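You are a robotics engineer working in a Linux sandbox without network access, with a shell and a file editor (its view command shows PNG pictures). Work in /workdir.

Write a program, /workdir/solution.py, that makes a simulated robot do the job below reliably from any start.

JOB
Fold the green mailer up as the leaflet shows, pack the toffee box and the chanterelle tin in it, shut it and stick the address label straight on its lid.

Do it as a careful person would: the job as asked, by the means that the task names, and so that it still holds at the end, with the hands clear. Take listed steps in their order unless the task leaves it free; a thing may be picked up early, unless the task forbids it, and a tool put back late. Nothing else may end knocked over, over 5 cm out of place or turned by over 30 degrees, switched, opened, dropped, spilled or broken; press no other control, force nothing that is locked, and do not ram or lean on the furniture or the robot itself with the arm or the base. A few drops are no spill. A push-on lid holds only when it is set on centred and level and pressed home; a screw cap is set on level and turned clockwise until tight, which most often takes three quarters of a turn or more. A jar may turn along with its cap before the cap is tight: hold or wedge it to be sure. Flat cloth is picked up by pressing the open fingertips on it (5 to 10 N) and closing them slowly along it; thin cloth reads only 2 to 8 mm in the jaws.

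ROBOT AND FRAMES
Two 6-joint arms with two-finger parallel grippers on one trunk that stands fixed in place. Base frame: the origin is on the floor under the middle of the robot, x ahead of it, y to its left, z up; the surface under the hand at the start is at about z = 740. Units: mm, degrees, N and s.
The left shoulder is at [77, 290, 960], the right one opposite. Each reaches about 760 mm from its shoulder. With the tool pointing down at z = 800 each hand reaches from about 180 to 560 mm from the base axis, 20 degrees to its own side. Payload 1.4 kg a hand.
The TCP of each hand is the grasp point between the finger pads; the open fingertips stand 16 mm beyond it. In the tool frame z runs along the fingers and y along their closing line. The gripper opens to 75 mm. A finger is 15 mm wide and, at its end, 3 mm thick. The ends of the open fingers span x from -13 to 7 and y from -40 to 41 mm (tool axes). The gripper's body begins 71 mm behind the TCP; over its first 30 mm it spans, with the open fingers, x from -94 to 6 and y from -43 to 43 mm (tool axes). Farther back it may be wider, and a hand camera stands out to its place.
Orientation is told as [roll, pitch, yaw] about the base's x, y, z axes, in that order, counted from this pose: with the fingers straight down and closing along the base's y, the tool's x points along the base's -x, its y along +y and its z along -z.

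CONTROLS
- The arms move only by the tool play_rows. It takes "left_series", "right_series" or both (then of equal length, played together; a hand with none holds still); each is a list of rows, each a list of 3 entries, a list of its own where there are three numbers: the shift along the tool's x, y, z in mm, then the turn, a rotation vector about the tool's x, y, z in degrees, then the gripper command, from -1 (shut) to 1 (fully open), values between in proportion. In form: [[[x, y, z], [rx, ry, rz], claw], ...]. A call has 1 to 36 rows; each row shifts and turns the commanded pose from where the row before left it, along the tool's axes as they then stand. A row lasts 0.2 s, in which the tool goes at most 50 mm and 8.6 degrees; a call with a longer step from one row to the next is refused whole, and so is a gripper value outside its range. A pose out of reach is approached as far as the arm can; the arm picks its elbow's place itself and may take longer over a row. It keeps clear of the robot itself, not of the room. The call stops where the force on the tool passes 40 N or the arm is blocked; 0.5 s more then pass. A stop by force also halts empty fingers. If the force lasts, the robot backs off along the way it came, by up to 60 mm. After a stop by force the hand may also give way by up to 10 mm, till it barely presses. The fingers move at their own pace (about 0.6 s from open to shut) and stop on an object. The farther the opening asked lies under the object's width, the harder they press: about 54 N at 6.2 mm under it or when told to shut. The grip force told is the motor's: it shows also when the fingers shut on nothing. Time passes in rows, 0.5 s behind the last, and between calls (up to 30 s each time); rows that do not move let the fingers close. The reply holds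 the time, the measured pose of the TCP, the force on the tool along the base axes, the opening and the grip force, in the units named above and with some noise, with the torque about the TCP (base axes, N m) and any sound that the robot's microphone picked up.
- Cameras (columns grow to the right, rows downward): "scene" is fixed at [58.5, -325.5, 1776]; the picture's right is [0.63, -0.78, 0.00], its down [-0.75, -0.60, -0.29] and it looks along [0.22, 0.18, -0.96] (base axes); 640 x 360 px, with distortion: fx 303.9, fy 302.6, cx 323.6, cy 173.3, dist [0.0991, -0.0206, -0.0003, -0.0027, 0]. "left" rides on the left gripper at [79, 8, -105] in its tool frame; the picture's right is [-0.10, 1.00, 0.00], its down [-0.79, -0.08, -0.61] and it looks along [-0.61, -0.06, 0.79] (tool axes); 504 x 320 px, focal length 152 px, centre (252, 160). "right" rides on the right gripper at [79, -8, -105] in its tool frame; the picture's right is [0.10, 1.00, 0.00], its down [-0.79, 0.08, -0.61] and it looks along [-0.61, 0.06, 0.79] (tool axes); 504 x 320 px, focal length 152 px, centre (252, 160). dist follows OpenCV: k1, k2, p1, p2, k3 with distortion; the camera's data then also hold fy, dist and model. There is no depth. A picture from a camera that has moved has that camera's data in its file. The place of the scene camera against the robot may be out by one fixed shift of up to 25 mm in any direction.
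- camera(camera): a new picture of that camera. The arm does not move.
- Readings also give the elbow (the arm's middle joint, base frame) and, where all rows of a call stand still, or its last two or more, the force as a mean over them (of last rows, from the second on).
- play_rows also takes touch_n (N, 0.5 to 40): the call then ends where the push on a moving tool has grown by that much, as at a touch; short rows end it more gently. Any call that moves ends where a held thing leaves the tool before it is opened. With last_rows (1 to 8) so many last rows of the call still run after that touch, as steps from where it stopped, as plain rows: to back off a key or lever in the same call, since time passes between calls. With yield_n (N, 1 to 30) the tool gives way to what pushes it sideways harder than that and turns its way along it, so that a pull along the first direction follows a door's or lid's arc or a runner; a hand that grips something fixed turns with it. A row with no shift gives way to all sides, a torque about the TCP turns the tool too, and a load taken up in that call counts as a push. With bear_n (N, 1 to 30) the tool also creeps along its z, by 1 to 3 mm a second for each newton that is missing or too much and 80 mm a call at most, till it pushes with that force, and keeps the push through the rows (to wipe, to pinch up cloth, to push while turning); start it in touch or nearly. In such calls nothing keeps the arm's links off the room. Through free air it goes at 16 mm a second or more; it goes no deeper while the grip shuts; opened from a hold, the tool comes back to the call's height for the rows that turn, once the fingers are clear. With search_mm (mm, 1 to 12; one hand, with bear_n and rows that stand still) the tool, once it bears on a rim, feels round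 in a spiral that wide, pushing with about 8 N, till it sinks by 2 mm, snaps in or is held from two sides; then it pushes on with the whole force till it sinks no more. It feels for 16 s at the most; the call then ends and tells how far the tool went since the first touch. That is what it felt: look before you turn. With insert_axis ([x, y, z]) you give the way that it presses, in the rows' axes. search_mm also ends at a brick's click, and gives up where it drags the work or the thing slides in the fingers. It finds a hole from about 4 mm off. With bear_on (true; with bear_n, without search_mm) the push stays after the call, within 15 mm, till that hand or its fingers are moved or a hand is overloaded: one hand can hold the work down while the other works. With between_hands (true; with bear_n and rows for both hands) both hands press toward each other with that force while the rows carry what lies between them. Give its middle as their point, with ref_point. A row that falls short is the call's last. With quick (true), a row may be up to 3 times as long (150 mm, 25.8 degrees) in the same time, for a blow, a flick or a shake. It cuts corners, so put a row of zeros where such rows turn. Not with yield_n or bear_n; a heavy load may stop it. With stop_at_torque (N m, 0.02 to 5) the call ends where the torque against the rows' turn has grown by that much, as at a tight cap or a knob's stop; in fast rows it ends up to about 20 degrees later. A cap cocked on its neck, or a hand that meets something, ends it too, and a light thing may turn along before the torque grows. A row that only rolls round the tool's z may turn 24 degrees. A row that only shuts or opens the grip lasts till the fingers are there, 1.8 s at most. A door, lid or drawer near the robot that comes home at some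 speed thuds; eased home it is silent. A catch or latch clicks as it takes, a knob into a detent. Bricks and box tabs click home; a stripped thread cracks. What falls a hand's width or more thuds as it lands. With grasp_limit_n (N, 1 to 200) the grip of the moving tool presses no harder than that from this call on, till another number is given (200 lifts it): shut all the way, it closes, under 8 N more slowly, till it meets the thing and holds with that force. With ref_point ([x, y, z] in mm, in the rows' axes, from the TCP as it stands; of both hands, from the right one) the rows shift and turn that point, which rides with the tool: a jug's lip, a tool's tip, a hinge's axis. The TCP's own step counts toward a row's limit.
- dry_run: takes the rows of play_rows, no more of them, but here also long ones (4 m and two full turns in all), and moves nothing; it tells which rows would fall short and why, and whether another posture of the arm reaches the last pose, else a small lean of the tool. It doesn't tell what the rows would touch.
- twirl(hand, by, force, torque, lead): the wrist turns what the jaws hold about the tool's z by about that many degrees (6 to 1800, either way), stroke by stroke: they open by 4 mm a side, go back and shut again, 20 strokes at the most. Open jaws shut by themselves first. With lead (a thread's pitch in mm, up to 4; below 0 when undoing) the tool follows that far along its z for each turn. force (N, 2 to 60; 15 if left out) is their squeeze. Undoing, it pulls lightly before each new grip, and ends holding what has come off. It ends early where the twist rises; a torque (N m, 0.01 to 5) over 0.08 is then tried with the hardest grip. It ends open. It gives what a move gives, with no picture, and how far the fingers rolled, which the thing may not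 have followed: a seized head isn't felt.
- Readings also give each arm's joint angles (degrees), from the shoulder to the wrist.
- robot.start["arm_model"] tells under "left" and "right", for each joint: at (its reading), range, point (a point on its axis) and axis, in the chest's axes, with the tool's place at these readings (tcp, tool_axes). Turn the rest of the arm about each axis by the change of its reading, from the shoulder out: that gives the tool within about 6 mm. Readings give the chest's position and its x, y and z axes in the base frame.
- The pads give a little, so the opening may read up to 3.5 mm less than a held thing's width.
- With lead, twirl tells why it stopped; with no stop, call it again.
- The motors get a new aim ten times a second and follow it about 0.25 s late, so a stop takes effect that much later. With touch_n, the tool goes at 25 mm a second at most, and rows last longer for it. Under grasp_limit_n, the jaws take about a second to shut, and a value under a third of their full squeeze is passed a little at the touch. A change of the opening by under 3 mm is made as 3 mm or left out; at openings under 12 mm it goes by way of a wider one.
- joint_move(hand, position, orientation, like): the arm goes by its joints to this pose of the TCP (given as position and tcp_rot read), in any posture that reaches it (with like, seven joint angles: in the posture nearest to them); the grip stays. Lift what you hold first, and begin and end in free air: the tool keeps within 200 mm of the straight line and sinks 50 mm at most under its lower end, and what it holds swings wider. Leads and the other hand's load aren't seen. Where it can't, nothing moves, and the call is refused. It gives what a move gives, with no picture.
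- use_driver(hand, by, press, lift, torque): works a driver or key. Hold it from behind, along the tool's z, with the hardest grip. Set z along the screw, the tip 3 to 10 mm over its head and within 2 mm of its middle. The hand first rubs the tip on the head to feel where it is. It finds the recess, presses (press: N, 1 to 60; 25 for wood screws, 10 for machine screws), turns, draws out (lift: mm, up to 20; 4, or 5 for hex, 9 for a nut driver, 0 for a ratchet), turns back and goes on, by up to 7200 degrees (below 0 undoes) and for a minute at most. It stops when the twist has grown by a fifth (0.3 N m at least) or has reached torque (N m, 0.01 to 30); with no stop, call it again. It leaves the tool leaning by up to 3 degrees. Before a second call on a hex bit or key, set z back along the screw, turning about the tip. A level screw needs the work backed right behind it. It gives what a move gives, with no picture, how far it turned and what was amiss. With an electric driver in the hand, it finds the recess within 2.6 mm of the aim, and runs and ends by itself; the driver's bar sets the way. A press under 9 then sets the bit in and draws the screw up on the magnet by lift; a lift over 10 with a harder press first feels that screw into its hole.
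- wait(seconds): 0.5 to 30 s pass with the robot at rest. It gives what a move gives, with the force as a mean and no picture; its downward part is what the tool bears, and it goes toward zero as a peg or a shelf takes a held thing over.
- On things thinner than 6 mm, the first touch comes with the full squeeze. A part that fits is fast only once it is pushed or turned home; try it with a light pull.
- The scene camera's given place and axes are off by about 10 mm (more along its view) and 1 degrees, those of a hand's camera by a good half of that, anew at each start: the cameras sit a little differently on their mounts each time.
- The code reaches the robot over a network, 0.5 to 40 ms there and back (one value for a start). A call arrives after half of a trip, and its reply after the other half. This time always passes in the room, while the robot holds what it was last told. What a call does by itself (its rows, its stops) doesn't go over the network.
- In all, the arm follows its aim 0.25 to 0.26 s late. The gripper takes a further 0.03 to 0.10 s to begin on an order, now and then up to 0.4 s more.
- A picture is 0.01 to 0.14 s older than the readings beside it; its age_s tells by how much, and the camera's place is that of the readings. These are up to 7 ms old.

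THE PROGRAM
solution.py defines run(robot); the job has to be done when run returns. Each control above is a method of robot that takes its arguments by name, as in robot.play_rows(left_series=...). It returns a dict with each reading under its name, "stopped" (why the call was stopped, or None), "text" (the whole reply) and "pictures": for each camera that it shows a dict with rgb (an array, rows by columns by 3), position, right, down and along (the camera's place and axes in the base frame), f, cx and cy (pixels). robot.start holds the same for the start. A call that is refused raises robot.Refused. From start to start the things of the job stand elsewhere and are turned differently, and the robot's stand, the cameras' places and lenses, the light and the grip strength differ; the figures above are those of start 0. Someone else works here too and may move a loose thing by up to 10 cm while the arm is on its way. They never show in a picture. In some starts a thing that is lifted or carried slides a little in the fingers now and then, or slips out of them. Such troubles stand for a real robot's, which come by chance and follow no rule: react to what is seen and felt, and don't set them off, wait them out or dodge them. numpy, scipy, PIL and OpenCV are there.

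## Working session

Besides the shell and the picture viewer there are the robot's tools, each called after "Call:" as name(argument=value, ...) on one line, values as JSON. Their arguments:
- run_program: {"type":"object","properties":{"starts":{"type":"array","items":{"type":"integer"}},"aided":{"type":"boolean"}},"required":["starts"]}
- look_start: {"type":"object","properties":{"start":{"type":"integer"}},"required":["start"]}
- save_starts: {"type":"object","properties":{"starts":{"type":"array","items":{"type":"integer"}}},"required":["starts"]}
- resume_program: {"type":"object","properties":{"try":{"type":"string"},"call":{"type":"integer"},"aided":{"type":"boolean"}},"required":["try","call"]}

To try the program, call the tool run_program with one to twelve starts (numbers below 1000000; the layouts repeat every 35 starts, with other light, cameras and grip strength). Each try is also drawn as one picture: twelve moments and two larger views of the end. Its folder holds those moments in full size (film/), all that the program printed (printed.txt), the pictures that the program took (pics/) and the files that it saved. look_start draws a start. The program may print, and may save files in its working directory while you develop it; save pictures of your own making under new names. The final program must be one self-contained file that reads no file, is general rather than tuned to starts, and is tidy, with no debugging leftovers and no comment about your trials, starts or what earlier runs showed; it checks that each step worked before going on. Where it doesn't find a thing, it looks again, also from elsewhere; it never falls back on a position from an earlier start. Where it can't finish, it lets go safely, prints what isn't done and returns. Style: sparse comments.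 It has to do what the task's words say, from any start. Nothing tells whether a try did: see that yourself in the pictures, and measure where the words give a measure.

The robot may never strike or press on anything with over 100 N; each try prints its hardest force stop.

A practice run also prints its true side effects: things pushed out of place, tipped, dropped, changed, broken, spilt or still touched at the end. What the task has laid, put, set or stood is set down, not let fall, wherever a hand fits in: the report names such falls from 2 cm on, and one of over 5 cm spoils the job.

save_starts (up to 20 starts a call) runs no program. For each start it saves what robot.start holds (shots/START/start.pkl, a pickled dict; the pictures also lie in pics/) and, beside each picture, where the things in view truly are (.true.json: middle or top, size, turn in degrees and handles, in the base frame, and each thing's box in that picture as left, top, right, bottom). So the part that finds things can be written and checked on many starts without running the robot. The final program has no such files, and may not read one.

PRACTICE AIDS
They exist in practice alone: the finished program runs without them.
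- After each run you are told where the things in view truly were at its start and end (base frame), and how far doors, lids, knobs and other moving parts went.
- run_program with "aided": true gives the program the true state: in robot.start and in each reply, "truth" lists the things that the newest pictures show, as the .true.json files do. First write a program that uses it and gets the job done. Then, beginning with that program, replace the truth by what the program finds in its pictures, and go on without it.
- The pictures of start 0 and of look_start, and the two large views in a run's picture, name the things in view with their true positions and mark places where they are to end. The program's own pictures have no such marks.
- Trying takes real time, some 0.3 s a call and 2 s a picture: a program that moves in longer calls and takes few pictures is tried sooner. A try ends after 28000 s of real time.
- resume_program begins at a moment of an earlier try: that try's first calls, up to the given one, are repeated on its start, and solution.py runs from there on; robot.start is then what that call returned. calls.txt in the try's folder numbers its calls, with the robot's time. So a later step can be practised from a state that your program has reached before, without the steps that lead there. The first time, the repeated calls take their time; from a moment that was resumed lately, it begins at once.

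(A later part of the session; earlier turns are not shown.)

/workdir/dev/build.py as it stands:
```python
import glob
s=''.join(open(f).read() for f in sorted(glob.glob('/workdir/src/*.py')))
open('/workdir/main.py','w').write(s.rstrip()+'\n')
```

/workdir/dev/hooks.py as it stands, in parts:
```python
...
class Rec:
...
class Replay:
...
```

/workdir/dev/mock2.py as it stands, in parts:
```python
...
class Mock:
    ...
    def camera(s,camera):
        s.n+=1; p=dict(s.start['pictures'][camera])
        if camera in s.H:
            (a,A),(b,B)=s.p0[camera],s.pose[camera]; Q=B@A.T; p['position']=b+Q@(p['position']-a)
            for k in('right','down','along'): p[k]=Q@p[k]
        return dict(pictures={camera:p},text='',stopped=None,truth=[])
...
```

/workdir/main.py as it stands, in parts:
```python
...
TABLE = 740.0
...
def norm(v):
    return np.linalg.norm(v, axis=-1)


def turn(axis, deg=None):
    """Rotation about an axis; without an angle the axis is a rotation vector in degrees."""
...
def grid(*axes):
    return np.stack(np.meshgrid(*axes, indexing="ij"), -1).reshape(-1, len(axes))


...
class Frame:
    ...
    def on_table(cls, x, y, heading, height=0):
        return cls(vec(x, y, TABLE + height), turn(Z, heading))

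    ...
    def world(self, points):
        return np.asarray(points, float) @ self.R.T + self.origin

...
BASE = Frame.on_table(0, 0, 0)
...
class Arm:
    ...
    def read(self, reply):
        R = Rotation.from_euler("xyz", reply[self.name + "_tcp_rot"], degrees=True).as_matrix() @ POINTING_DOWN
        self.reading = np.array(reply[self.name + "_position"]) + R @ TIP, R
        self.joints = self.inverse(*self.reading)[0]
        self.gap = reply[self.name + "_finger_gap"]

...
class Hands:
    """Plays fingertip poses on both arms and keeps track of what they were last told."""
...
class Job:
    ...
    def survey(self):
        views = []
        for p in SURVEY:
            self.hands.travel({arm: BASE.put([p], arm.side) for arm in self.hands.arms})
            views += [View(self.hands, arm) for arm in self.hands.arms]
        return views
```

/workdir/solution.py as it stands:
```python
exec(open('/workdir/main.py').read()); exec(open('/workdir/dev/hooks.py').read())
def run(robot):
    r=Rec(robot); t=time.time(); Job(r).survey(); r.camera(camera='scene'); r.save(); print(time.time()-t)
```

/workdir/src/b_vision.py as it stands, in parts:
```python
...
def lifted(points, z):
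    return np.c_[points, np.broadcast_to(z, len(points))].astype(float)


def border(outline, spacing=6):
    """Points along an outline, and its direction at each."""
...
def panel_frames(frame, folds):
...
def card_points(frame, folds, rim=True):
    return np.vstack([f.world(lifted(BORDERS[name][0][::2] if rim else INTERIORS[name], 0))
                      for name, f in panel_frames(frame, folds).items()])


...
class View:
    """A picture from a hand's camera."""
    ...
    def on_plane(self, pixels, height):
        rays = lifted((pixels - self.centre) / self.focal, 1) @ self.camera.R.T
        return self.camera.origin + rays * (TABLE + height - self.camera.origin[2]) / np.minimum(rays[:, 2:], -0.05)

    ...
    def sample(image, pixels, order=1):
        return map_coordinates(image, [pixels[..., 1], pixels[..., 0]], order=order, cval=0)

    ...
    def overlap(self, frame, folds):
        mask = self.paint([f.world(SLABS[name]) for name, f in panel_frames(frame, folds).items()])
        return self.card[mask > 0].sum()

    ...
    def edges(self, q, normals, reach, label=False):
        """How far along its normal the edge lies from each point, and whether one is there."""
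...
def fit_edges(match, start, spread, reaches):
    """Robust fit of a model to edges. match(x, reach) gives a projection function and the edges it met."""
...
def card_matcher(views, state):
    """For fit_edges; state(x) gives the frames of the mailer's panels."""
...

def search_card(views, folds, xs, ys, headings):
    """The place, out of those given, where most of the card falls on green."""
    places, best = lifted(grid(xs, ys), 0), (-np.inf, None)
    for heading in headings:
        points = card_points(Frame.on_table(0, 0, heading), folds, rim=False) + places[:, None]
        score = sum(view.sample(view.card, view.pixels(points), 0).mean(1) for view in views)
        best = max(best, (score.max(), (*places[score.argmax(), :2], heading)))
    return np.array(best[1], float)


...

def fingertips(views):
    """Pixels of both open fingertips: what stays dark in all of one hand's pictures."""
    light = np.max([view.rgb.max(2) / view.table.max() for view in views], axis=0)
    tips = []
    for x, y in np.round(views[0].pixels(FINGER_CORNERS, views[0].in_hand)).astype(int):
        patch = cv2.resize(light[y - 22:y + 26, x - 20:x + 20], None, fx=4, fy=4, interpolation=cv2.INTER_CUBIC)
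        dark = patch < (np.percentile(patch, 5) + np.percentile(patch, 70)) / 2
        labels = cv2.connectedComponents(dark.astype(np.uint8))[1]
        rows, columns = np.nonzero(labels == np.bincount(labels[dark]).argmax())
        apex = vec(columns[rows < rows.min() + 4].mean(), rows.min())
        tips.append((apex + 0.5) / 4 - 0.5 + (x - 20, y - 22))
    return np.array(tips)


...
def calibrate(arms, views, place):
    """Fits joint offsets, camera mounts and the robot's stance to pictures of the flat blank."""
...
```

View /tmp/b.png

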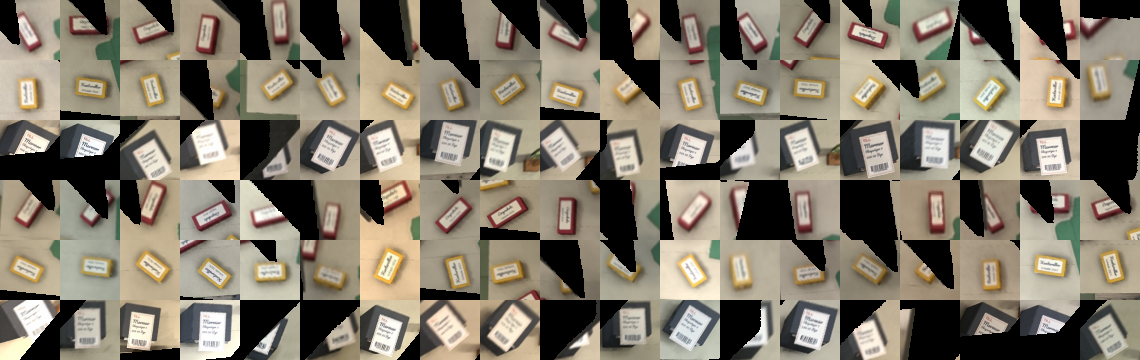

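```bash
cd /workdir; python3 - <<'EOF'
s=open('/workdir/src/b_vision.py').read()
a=s.index('def search_card'); b=s.index('def fingertips')
s=s[:a]+'''def search(maps, points, weights, xs, ys, headings):
    """The place, out of those given, where a pattern of weighted points best fits the views' maps."""
    places, best = lifted(grid(xs, ys), 0), (-np.inf, None)
    for heading in headings:
        placed = points @ turn(Z, heading).T + places[:, None]
        score = sum(view.sample(image, view.pixels(placed), 0) @ weights for view, image in maps)
        best = max(best, (score.max(), (*places[score.argmax(), :2], heading)))
    return np.array(best[1], float)


def search_near(maps, points, weights, near, shift, spin, steps):
    offsets = np.linspace(-1, 1, steps)
    return search(maps, points, weights, near[0] + shift * offsets, near[1] + shift * offsets,
                  near[2] + spin * offsets[::2])


def find_card(views, folds, near=None):
    points = card_points(BASE, folds, rim=False)
    pattern = [(view, view.card) for view in views], points, np.ones(len(points))
    if near is None:
        near = search(*pattern, np.arange(240, 700, 20), np.arange(-300, 400, 20), range(-180, 180, 10))
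    else:
        near = search_near(*pattern, near, 120, 40, 21)
    return search_near(*pattern, near, 20, 8, 13)


def fit_card(views, place, folds):
    """Place and fold angles from the edges, with the number and share of rim points that agree."""
    names = [name for name in folds if name.split()[-1] not in ("ridge", "inner")]

    def angles(x):
        return {**folds, **dict(zip(names, x[3:]))}

    match = card_matcher(views, lambda x: panel_frames(Frame.on_table(*x[:3]), angles(x)))
    x, count, share = fit_edges(match, [*place, *(folds[name] for name in names)],
                                [12, 12, 5] + [7] * len(names), (12, 9, 6, 4, 3, 2))
    return x[:3], angles(x), count, share


def scan_fold(views, frame, folds, name, angles):
    """The angle of one fold that best covers the green; the expected one where the views cannot tell."""
    def score(angle):
        cover = sum(view.overlap(frame, {**folds, name: angle}) for view in views)
        return cover - 1.5 * min(abs(angle - folds[name]), 40)
    return max([folds[name], *angles], key=score)


GOODS = {"toffee box": (110, 45, 18), "chanterelle tin": (90, 52, 18)}


def coloured(view, name):
    red, green, blue = np.moveaxis(view.log, -1, 0)
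    if name == "toffee box":
        return (red - green > 0.45) & (red - blue > 0.25) & (green - blue < 0.3) & (red > -1.5)
    return (green - blue > 0.4) & (red - green > -0.05) & (red - green < 0.55) & (red > -0.9)


def find_good(views, name):
    """Its footprint is where the coloured outline, cast on its top and on the table, overlaps."""
    length, width, height = GOODS[name]
    best = (24, None)
    for view in views:
        mask = cv2.morphologyEx(coloured(view, name).astype(np.uint8), cv2.MORPH_CLOSE, np.ones((3, 3)))
        for contour in cv2.findContours(mask, cv2.RETR_EXTERNAL, cv2.CHAIN_APPROX_NONE)[0]:
            rim = contour[:, 0].astype(float)
            if len(rim) < 40 or (rim < 1).any() or (rim > view.size - 2).any() or view.sample(view.hidden, rim, 0).any():
                continue
            hull = cv2.convexHull(contour)[:, 0].astype(float)
            area, shape = cv2.intersectConvexConvex(*(view.on_plane(hull, z)[:, :2].astype(np.float32) for z in (0, height)))
            if area < 0.6 * length * width:
                continue
            (x, y), (a, b), angle = cv2.minAreaRect(shape)
            error = abs(max(a, b) - length) + abs(min(a, b) - width) + norm(view.camera.origin - (x, y, TABLE)) / 40
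            if error < best[0] and 170 < x < 800 and -350 < y < 750:
                best = error, Frame.on_table(x, y, angle + 90 * (b > a))
    return best[1]


LABEL_LENGTH, LABEL_WIDTH, TAB, FEEDER_HEIGHT = 114, 76, 24, 75


def label_rim(inset):
    x, y = LABEL_LENGTH / 2 - inset, LABEL_WIDTH / 2 - inset
    return border([(-x, -y), (x, -y), (x, y), (-x, y)], 5)


def fit_label(views, frame_of, start, spread, beyond):
    """Fits the label's bright outline, from beyond on toward its far end, against a darker ground."""
    points, along = (a[label_rim(0)[0][:, 0] > beyond] for a in label_rim(0))
    points, outward = lifted(points, 0), lifted(along[:, ::-1] * (1, -1), 0)

    def match(x, reach):
        def pixels(x, p=points):
            return np.array([view.pixels(frame_of(x).world(p)) for view in views])
        q = pixels(x)
        run = pixels(x, points + lifted(along, 0)) - q
        n = run[..., ::-1] * (1, -1) / norm(run)[..., None]
        n *= np.sign(((pixels(x, points + outward) - q) * n).sum(-1))[..., None]
        seen = np.array([(view.sample(~view.hidden, p, 0) > 0) for view, p in zip(views, q)])
        distance, found = np.hstack([view.edges(p[s], m[s], reach, True) for view, p, m, s in zip(views, q, n, seen)])
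        return lambda x: (pixels(x) * n).sum(-1)[seen], distance, found
    return fit_edges(match, start, spread, (5, 4, 3, 2, 2))


def find_label(views):
    """The label's frame on the feeder, x pointing away from the tab; None if it is not seen."""
    inner, outer = label_rim(9)[0][::2], label_rim(-9)[0][::2]
    outer = outer[outer[:, 0] > -25]
    pattern = ([(view, np.where(view.hidden, 0, np.clip(view.red / view.table[0] * 5 - 3, -1, 1))) for view in views],
               lifted(np.vstack([inner, outer]), TABLE + FEEDER_HEIGHT),
               np.r_[np.full(len(inner), 1 / len(inner)), np.full(len(outer), -1 / len(outer))])
    near = search(*pattern, np.arange(190, 720, 9), np.arange(-600, -80, 9), range(-70, 71, 10))
    near = search_near(*pattern, near, 12, 9, 13)
    place, count, share = fit_label(views, lambda x: Frame.on_table(*x, FEEDER_HEIGHT), near, (8, 8, 5), -28)
    return Frame.on_table(*place, FEEDER_HEIGHT) if count > 30 and share > 0.7 else None


def bare_table(views, spots):
    """Share of the sightings in which each spot has the colour of the table or of what lies on it."""
    votes = np.zeros((2, len(spots)))
    for view in views:
        level = view.log.mean(2)
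        plain = (np.abs(view.log - level[..., None]).max(2) < 0.09) & (level > -0.3)
        lying = sum(cv2.dilate(coloured(view, name).astype(np.uint8), np.ones((9, 9))) for name in GOODS) > 0
        q = view.pixels(spots)
        seen = (view.sample(~view.hidden, q, 0) > 0) & (norm(spots - view.camera.origin) < 600)
        votes += [seen * view.sample(plain | lying | (view.card > 0), q, 0), seen]
    return votes[0] / np.maximum(votes[1], 1)


'''+s[b:]
open('/workdir/src/b_vision.py','w').write(s)
EOF
python3 dev/build.py
cat > /tmp/t6.py <<'EOF'
exec(open('/workdir/main.py').read()); exec(open('/workdir/dev/hooks.py').read())
import sys,json; sys.path.insert(0,'/workdir/dev'); from mock2 import Mock
r=Rec(Replay('runs/065_start16')); j=Job(r); views=j.survey(); calibrate(j.hands.arms,views,find_card(views[:4],{}))
for n in GOODS: print(n,r.truth[n]['centre'],r.truth[n]['yaw'],[None if f is None else f.place.round().tolist() for f in (find_good([v],n) for v in views[::2])])
t=time.time(); print(r.truth['address label']['centre'],r.truth['address label']['yaw']+90,find_label(views[1:8:2]).place,time.time()-t,[None if f is None else f.place.round(1).tolist() for f in (find_label([v]) for v in views[1:10:2])])
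G=grid(np.arange(800,100,-10),np.arange(750,-100,-10)); ims=[bare_table(views,lifted(G,TABLE)).reshape(70,-1)]
out=''
for st in range(0,38):
    r=Mock(st); H=Hands(r); T={}
    for f in glob.glob(f'/workdir/shots/{st}/pics/*.true.json'):
        for t in json.load(open(f))['things']: T[t['name']]=t
    V=[View(H,a) for a in H.arms]; ims.append(bare_table(V,lifted(G,TABLE)).reshape(70,-1))
    out+=f'\n{st}' if st%3==0 else f' | {st}'
    for n in [*GOODS,'address label']:
        f=find_good(V,n) if n in GOODS else find_label(V[1:])
        out+=' -' if f is None else ' (%d,%d,%d)'%(*(f.origin-T[n]['centre'])[:2],(f.heading-T[n]['yaw']-90*(n not in GOODS)+90)%180-90)
print(out)
ims=[np.pad(i,1,constant_values=.5) for i in ims+ims[:1]]
cv2.imwrite('/tmp/a.png',cv2.resize(np.vstack([np.hstack(ims[i:i+10]) for i in range(0,40,10)])*255,None,fx=1.3,fy=1.3))
EOF
python3 /tmp/t6.py
```

```text
toffee box [544.0, 350.0, 749.0] 96.0 [None, None, [537.0, 352.0, 96.0], [540.0, 352.0, 95.0], None, None, None, [535.0, 349.0, 97.0], [535.0, 351.0, 96.0]]
chanterelle tin [412.0, 383.0, 749.0] 139.0 [None, None, [406.0, 385.0, 140.0], None, None, None, None, None, None]
[437.0, -359.0, 815.0] -33.0 [ 432.4 -354.8  -32.8] 0.686267614364624 [[430.4, -353.7, -33.5], None, [432.2, -354.9, -33.5], [432.9, -354.9, -32.6], None]

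0 - - (-5,3,-3) | 1 - (7,-3,1) (-15,6,-2) | 2 - (0,-8,1) (-33,-7,-5)
3 - - (16,6,7) | 4 - - - | 5 - (0,-3,0) (4,-2,0)
6 - (-1,39,0) (2,16,0) | 7 - - - | 8 - (2,4,2) (0,33,-2)
9 - (-12,9,0) (1,26,0) | 10 - - (-20,15,-1) | 11 - (-12,-1,-2) (-14,4,-1)
12 - (-9,-2,2) - | 13 - (5,1,-1) (3,24,0) | 14 (30,34,-2) (-8,4,-9) -
15 - - (9,-13,1) | 16 - (-11,0,2) (22,-6,3) | 17 - - (-17,-3,0)
18 - - - | 19 (-17,20,7) (3,9,-3) - | 20 - - (8,9,-1)
21 (18,-9,6) (10,-8,0) - | 22 (-17,-6,5) (-10,-13,4) (-2,-5,0) | 23 - - -
24 - - - | 25 - (11,3,0) (-17,14,-3) | 26 (-16,-10,5) (-5,-20,4) (7,7,1)
27 - - (10,0,-2) | 28 (-19,9,-3) - - | 29 - - (8,-7,4)
30 - (-2,-7,0) (8,0,-2) | 31 - - - | 32 - - (2,-3,5)
33 - - (-33,3,1) | 34 - - - | 35 - - (-13,6,-3)
36 - (13,-1,0) - | 37 - (9,-7,0) (-17,5,-5)[ WARN:0@18.636] global loadsave.cpp:1063 imwrite_ Unsupported depth image for selected encoder is fallbacked to CV_8U.
```

View /tmp/a.png

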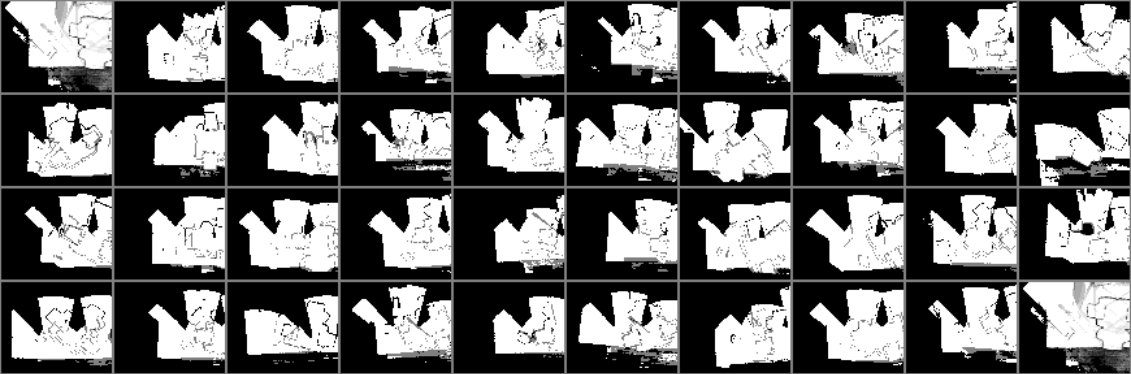

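```bash
cd /workdir; cat > /tmp/t7.py <<'EOF'
exec(open('/workdir/main.py').read()); exec(open('/workdir/dev/hooks.py').read())
r=Rec(Replay('runs/065_start16')); j=Job(r); views=j.survey(); calibrate(j.hands.arms,views,find_card(views[:4],{}))
ims=[]
for v in views[0:6:2]:
    im=v.rgb.copy(); im[v.hidden]=im[v.hidden]*.6+(0,0,90); im[coloured(v,'toffee box')]=(255,0,255); im[coloured(v,'chanterelle tin')]=(0,255,255); ims.append(im[40:240,130:430])
cv2.imwrite('/tmp/a.png',cv2.resize(np.hstack(ims)[...,::-1],None,fx=1.4,fy=1.4).clip(0,255).astype(np.uint8))
EOF
python3 /tmp/t7.py
```

```text
(no output)
```

View /tmp/a.png

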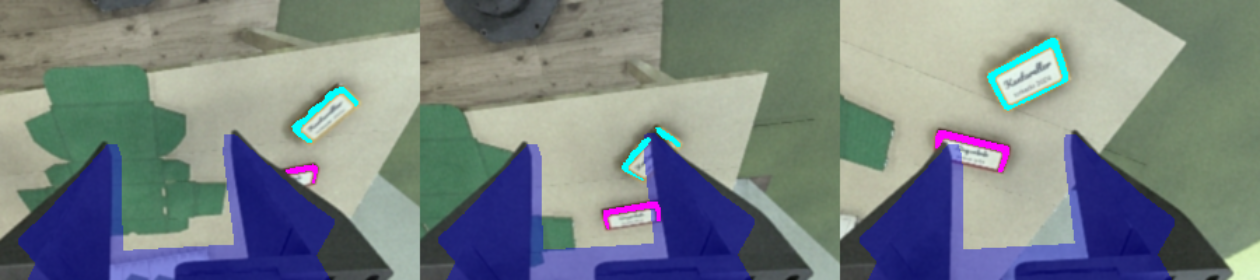

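```bash
cd /workdir; python3 - <<'EOF'
s=open('/workdir/src/b_vision.py').read()
s=s.replace("(green - blue > 0.4) & (red - green > -0.05)","(green - blue > 0.24) & (red - green > -0.03)").replace("(red - green > 0.45) & (red - blue > 0.25)","(red - green > 0.35) & (red - blue > 0.2)")
s=s.replace("cv2.MORPH_CLOSE, np.ones((3, 3)))","cv2.MORPH_CLOSE, np.ones((5, 5)))")
s=s.replace(" or view.sample(view.hidden, rim, 0).any():",":").replace("len(rim) < 40","len(rim) < 30")
s=s.replace("""            if error < best[0] and""","""            error += 5 * view.sample(view.hidden, rim, 0).any()
            if error < best[0] and""").replace("best = (24, None)","best = (28, None)")
open('/workdir/src/b_vision.py','w').write(s)
EOF
python3 dev/build.py; python3 /tmp/t6.py 2>&1 | head -9; cat runs/049_start10/solution.py; grep -v "^  >" runs/049_start10/printed.txt | cut -c1-200 | tail -24; cat runs/053_start10/printed.txt | cut -c1-190 | tail -14
```

```text
[ WARN:0@20.948] global loadsave.cpp:1063 imwrite_ Unsupported depth image for selected encoder is fallbacked to CV_8U.
toffee box [544.0, 350.0, 749.0] 96.0 [None, [534.0, 351.0, 97.0], [537.0, 352.0, 96.0], [540.0, 352.0, 96.0], None, None, None, [536.0, 349.0, 97.0], [535.0, 351.0, 96.0]]
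chanterelle tin [412.0, 383.0, 749.0] 139.0 [[406.0, 383.0, 138.0], None, [406.0, 385.0, 140.0], None, None, None, None, None, None]
[437.0, -359.0, 815.0] -33.0 [ 432.4 -354.8  -32.8] 0.9980709552764893 [[430.4, -353.7, -33.5], None, [432.2, -354.9, -33.5], [432.9, -354.9, -32.6], None]

0 - (-11,4,2) (-5,3,-3) | 1 (14,2,2) (7,-4,4) (-15,6,-2) | 2 (51,4,-5) (0,-7,0) (-33,-7,-5)
3 (-13,6,0) - (16,6,7) | 4 - (14,-22,0) - | 5 - (0,-3,0) (4,-2,0)
6 - (-15,-24,-2) (2,16,0) | 7 (-17,28,3) (-13,-6,0) - | 8 - (2,4,2) (0,33,-2)
9 - (-12,9,0) (1,26,0) | 10 - (14,19,-3) (-20,15,-1) | 11 - (-11,-1,-2) (-14,4,-1)
exec(open('/workdir/dev/s4.py').read())
def run(robot):
    d=Dev(robot); d.n=90; d.g={'left':-1,'right':-1}
    M=MF(d); h='left'; H='right'
    o=(30,0,0)
    mv(d,H,(d.cmd[H][0]+V(0,0,25),d.cmd[H][1],-1),step=50) if 0 else None
    mv(d,H,(*d.cmd[H][:2],gp(36))); mv(d,H,PM(d,H,M,(-60,90,105),(0,40,90),g=gp(36)),step=15); d.cmd[H]=d.meas(H); M=MF(d); tm(d,H,M)
    d.play({H:d.jpath(H,*PM(d,H,M,(0,190,90),(10,45,0)))})
    mv(d,h,PM(d,h,M,(-10,89.5,85),o,g=gp(45))); mv(d,h,PM(d,h,M,(0,89.5,30),o,g=gp(45)),step=15)
    mv(d,h,PM(d,h,M,(0,89.5,30),o)); tm(d,h,M); mv(d,h,PM(d,h,M,(0,89.5,30),(30,-3,0),(0,0,-6))); tm(d,h,M)
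    ears(d,H); side(d,H)
[97]  l tip [-2. 88. 30.] F [2. 0. 5.] gap 8.7 M[442, -57, 742] -88 t0 bw=88 fw=90 lbe=90 lfe=90 liw=92 low=90 lwt=89 rwt=1
[99] start r tip [ 75. 124.  15.] F [ 7.  2. -2.] gap 0.0 M[442, -56, 742] -88 t0 fw=90 lbe=90 lfe=90 liw=92 low=90 lwt=89 rbe=-41 rwt=1
[100]  r tip [33. 66. 16.] F [-3.  2.  2.] gap 0.0 M[444, -57, 742] -87 t1 bw=88 fw=90 lbe=90 lfe=90 liw=92 low=90 lwt=89 rbe=-41 rwt=1
[102] off r tip [ -2. 150.  50.] F [ 4.  0. -3.] gap 0.0 M[444, -57, 741] -87 t0 fw=90 lbe=90 lfe=90 liw=92 low=90 lwt=89 rbe=-41 rwt=1
[104] start r tip [-79. 121.  14.] F [-1. -0.  2.] gap 0.0 M[444, -57, 741] -87 t0 bw=88 fw=90 lbe=90 lfe=90 liw=92 low=90 lwt=89 rwt=1
[105]  r tip [-32.  66.  12.] F [ 3.  2. -1.] gap 0.0 M[443, -56, 742] -88 t0 bw=88 fw=90 lbe=90 lfe=90 liw=92 low=90 lwt=89 rbe=-41 rfe=138 rwt=1
[107] off r tip [ -0. 150.  50.] F [-0. -1. -2.] gap 0.0 M[443, -56, 741] -88 t0 fw=90 lbe=90 lfe=90 liw=92 low=90 lwt=89 rbe=-41 rfe=81 rwt=1
MARK sideright 108
[110] roll l tip [-1. 92. 31.] F [ 4. -5. -2.] gap 8.7 M[441, -56, 748] -88 t4 bw=88 fw=90 lbe=90 lfe=90 liw=92 low=90 lwt=89 rwt=1
[111] under r tip [  0. 211.   4.] F [ 2.  3. -1.] gap 0.0 M[442, -53, 747] -88 t3 bw=88 fw=90 lbe=90 lfe=90 liw=92 low=90 lwt=89 row=1 rwt=1
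[113] 45 r tip [ -1. 172.  69.] F [ 3.  2. -1.] gap 0.0 M[443, -52, 742] -88 t0 bw=88 fw=89 lbe=90 lfe=90 liw=91 low=90 lwt=89 rfe=81 riw=12 row=28 rwt=23
[114] 90 r tip [ -2.  96. 105.] F [ 5.  3. -2.] gap 0.0 M[443, -52, 742] -88 t0 fw=89 lbe=90 lfe=90 liw=91 low=90 lwt=89 rfe=89 riw=7 rlw=-1 row=81 rwt=16
MARK rollright 115
[116] 45 r tip [ 1. 97. 88.] F [-3.  2.  3.] gap 74.2 M[443, -52, 742] -88 t0 fw=89 lbe=90 lfe=90 liw=91 low=90 lwt=89 rfe=89 riw=13 rlw=-1 row=89 rwt=39
[117] 100 r tip [-3. 87. 57.] F [0. 0. 4.] gap 74.2 M[443, -52, 742] -88 t0 fw=89 lbe=90 lfe=90 liw=91 low=90 lwt=89 rbe=-62 rfe=89 riw=11 row=87 rwt=96
[118]  r tip [-2. 89. 20.] F [ 3. -2.  1.] gap 74.4 M[443, -53, 741] -88 t0 fw=89 lbe=90 lfe=90 liw=91 low=90 lwt=89 rbe=-64 rfe=89 riw=45 row=89 rwt=98
MARK pressright 119
[120]  r tip [-0. 81. 21.] F [0. 0. 2.] gap 23.6 M[443, -56, 742] -88 t0 fw=89 lbe=90 lfe=90 liw=92 low=90 lwt=89 rbe=-68 rfe=89 riw=67 row=89 rwt=95
[121]  r tip [ 0. 88. 20.] F [-0.  2.  1.] gap 18.5 M[444, -55, 741] -87 t0 fw=89 lbe=90 lfe=90 liw=92 low=90 lwt=89 rbe=-68 rfe=90 riw=100 row=90 rwt=79
[122]  r tip [ 1. 88. 20.] F [ 3. -2. -2.] gap 14.5 M[444, -55, 742] -87 t0 fw=89 lbe=90 lfe=90 liw=92 low=90 lwt=89 rbe=-68 rfe=90 riw=100 row=90 rwt=80
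[123]  r tip [ 0. 88. 20.] F [ 3. -1. -0.] gap 8.5 M[444, -56, 742] -87 t0 fw=89 lbe=90 lfe=90 liw=92 low=90 lwt=89 rbe=-71 rfe=90 riw=101 row=90 rwt=80
[127] off r tip [-9. 90. 84.] F [ 1. -2. -2.] gap 0.0 M[444, -56, 742] -87 t0 bw=88 fw=89 lbe=90 lfe=90 liw=92 low=90 lwt=89 rfe=90 riw=99 row=90 rwt=80
[130]  r tip [-10.  90.  96.] F [-2.  1. -2.] gap 0.0 M[444, -56, 742] -87 t0 bw=88 fw=89 lbe=90 lfe=90 liw=92 low=90 lwt=89 rfe=90 riw=99 row=90 rwt=80
MARK doneright 131
[190] off l tip [ -1. 149.  68.] F [ 4. -1. -2.] gap 49.9 M[406, -30, 741] -83 t0 lfe=90 liw=92 llw=104 low=90 lwt=88 rbe=-70 rfe=90 riw=96 rlw=99 row=90 rwt=83
MARK flaps 191
[195] 10 r tip [ 35.  12. 149.] F [ 2.  1. -0.] gap 0.0 M[401, -32, 742] -86 t0 fw=90 lfe=90 liw=92 llw=103 low=90 lwt=88 l=14 rfe=90 rlw=99 rwt=83 tf=98
[196] 30 r tip [  9.  13. 140.] F [-4.  0.  1.] gap 0.0 M[400, -33, 741] -87 t0 fw=90 lfe=90 liw=92 llw=103 low=90 lwt=88 l=31 rfe=90 rlw=99 rwt=83 tf=98
[197] 45 r tip [ -3.  14. 126.] F [1. 2. 1.] gap 0.0 M[394, -41, 741] -95 t0 bw=91 fw=90 lfe=90 liw=92 llw=103 low=90 lwt=88 l=39 rlw=99 rwt=83 tf=98
[198] 55 r tip [-15.  13. 115.] F [6. 1. 1.] gap 0.0 M[393, -43, 741] -96 t0 bw=91 fw=90 lfe=90 liw=92 llw=103 low=90 lwt=88 l=51 rlw=99 rwt=83 tf=99
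[199] 62 r tip [-22.  14. 107.] F [ 7. -1.  1.] gap 0.0 M[393, -43, 741] -96 t0 bw=91 fw=90 lfe=90 liw=92 llw=103 low=90 lwt=88 l=59 rlw=99 rwt=83 tf=100
[200] 70 r tip [-17.  10. 101.] F [3. 1. 8.] gap 0.0 M[393, -43, 741] -96 t0 bw=91 fw=90 lfe=90 liw=92 llw=103 low=90 lwt=88 l=60 rlw=99 rwt=83 tf=100
[201] 78 r tip [-10.   6.  95.] F [ 2.  3. 11.] gap 0.0 M[393, -43, 741] -96 t0 bw=91 fw=90 lfe=90 liw=92 llw=103 low=90 lwt=88 l=60 rlw=99 rwt=83 tf=100
[202] 85 r tip [-2.  3. 90.] F [ 5.  1. 13.] gap 0.0 M[393, -43, 741] -96 t0 bw=91 fw=90 lfe=90 liw=92 llw=103 low=90 lwt=88 l=60 rlw=99 rwt=83 tf=100
[203] 90 r tip [ 2.  1. 85.] F [ 5.  3. 15.] gap 0.0 M[393, -43, 741] -96 t0 bw=91 fw=90 lfe=90 liw=92 llw=103 low=90 lwt=88 l=60 rlw=99 rwt=83 tf=100
[205]  r tip [ 7.  3. 81.] F [ 5.  2. 16.] gap 0.0 M[393, -43, 741] -96 t0 bw=91 fw=90 lfe=90 liw=92 llw=103 low=90 lwt=88 l=60 rlw=99 rwt=83 tf=100
[209]  r tip [  6.   4. 180.] F [ 1. -0.  0.] gap 0.0 M[394, -42, 741] -97 t0 bw=91 fw=90 lfe=90 liw=92 llw=103 low=90 lwt=88 l=31 rlw=99 rwt=83 tf=100
MARK shut 209
```

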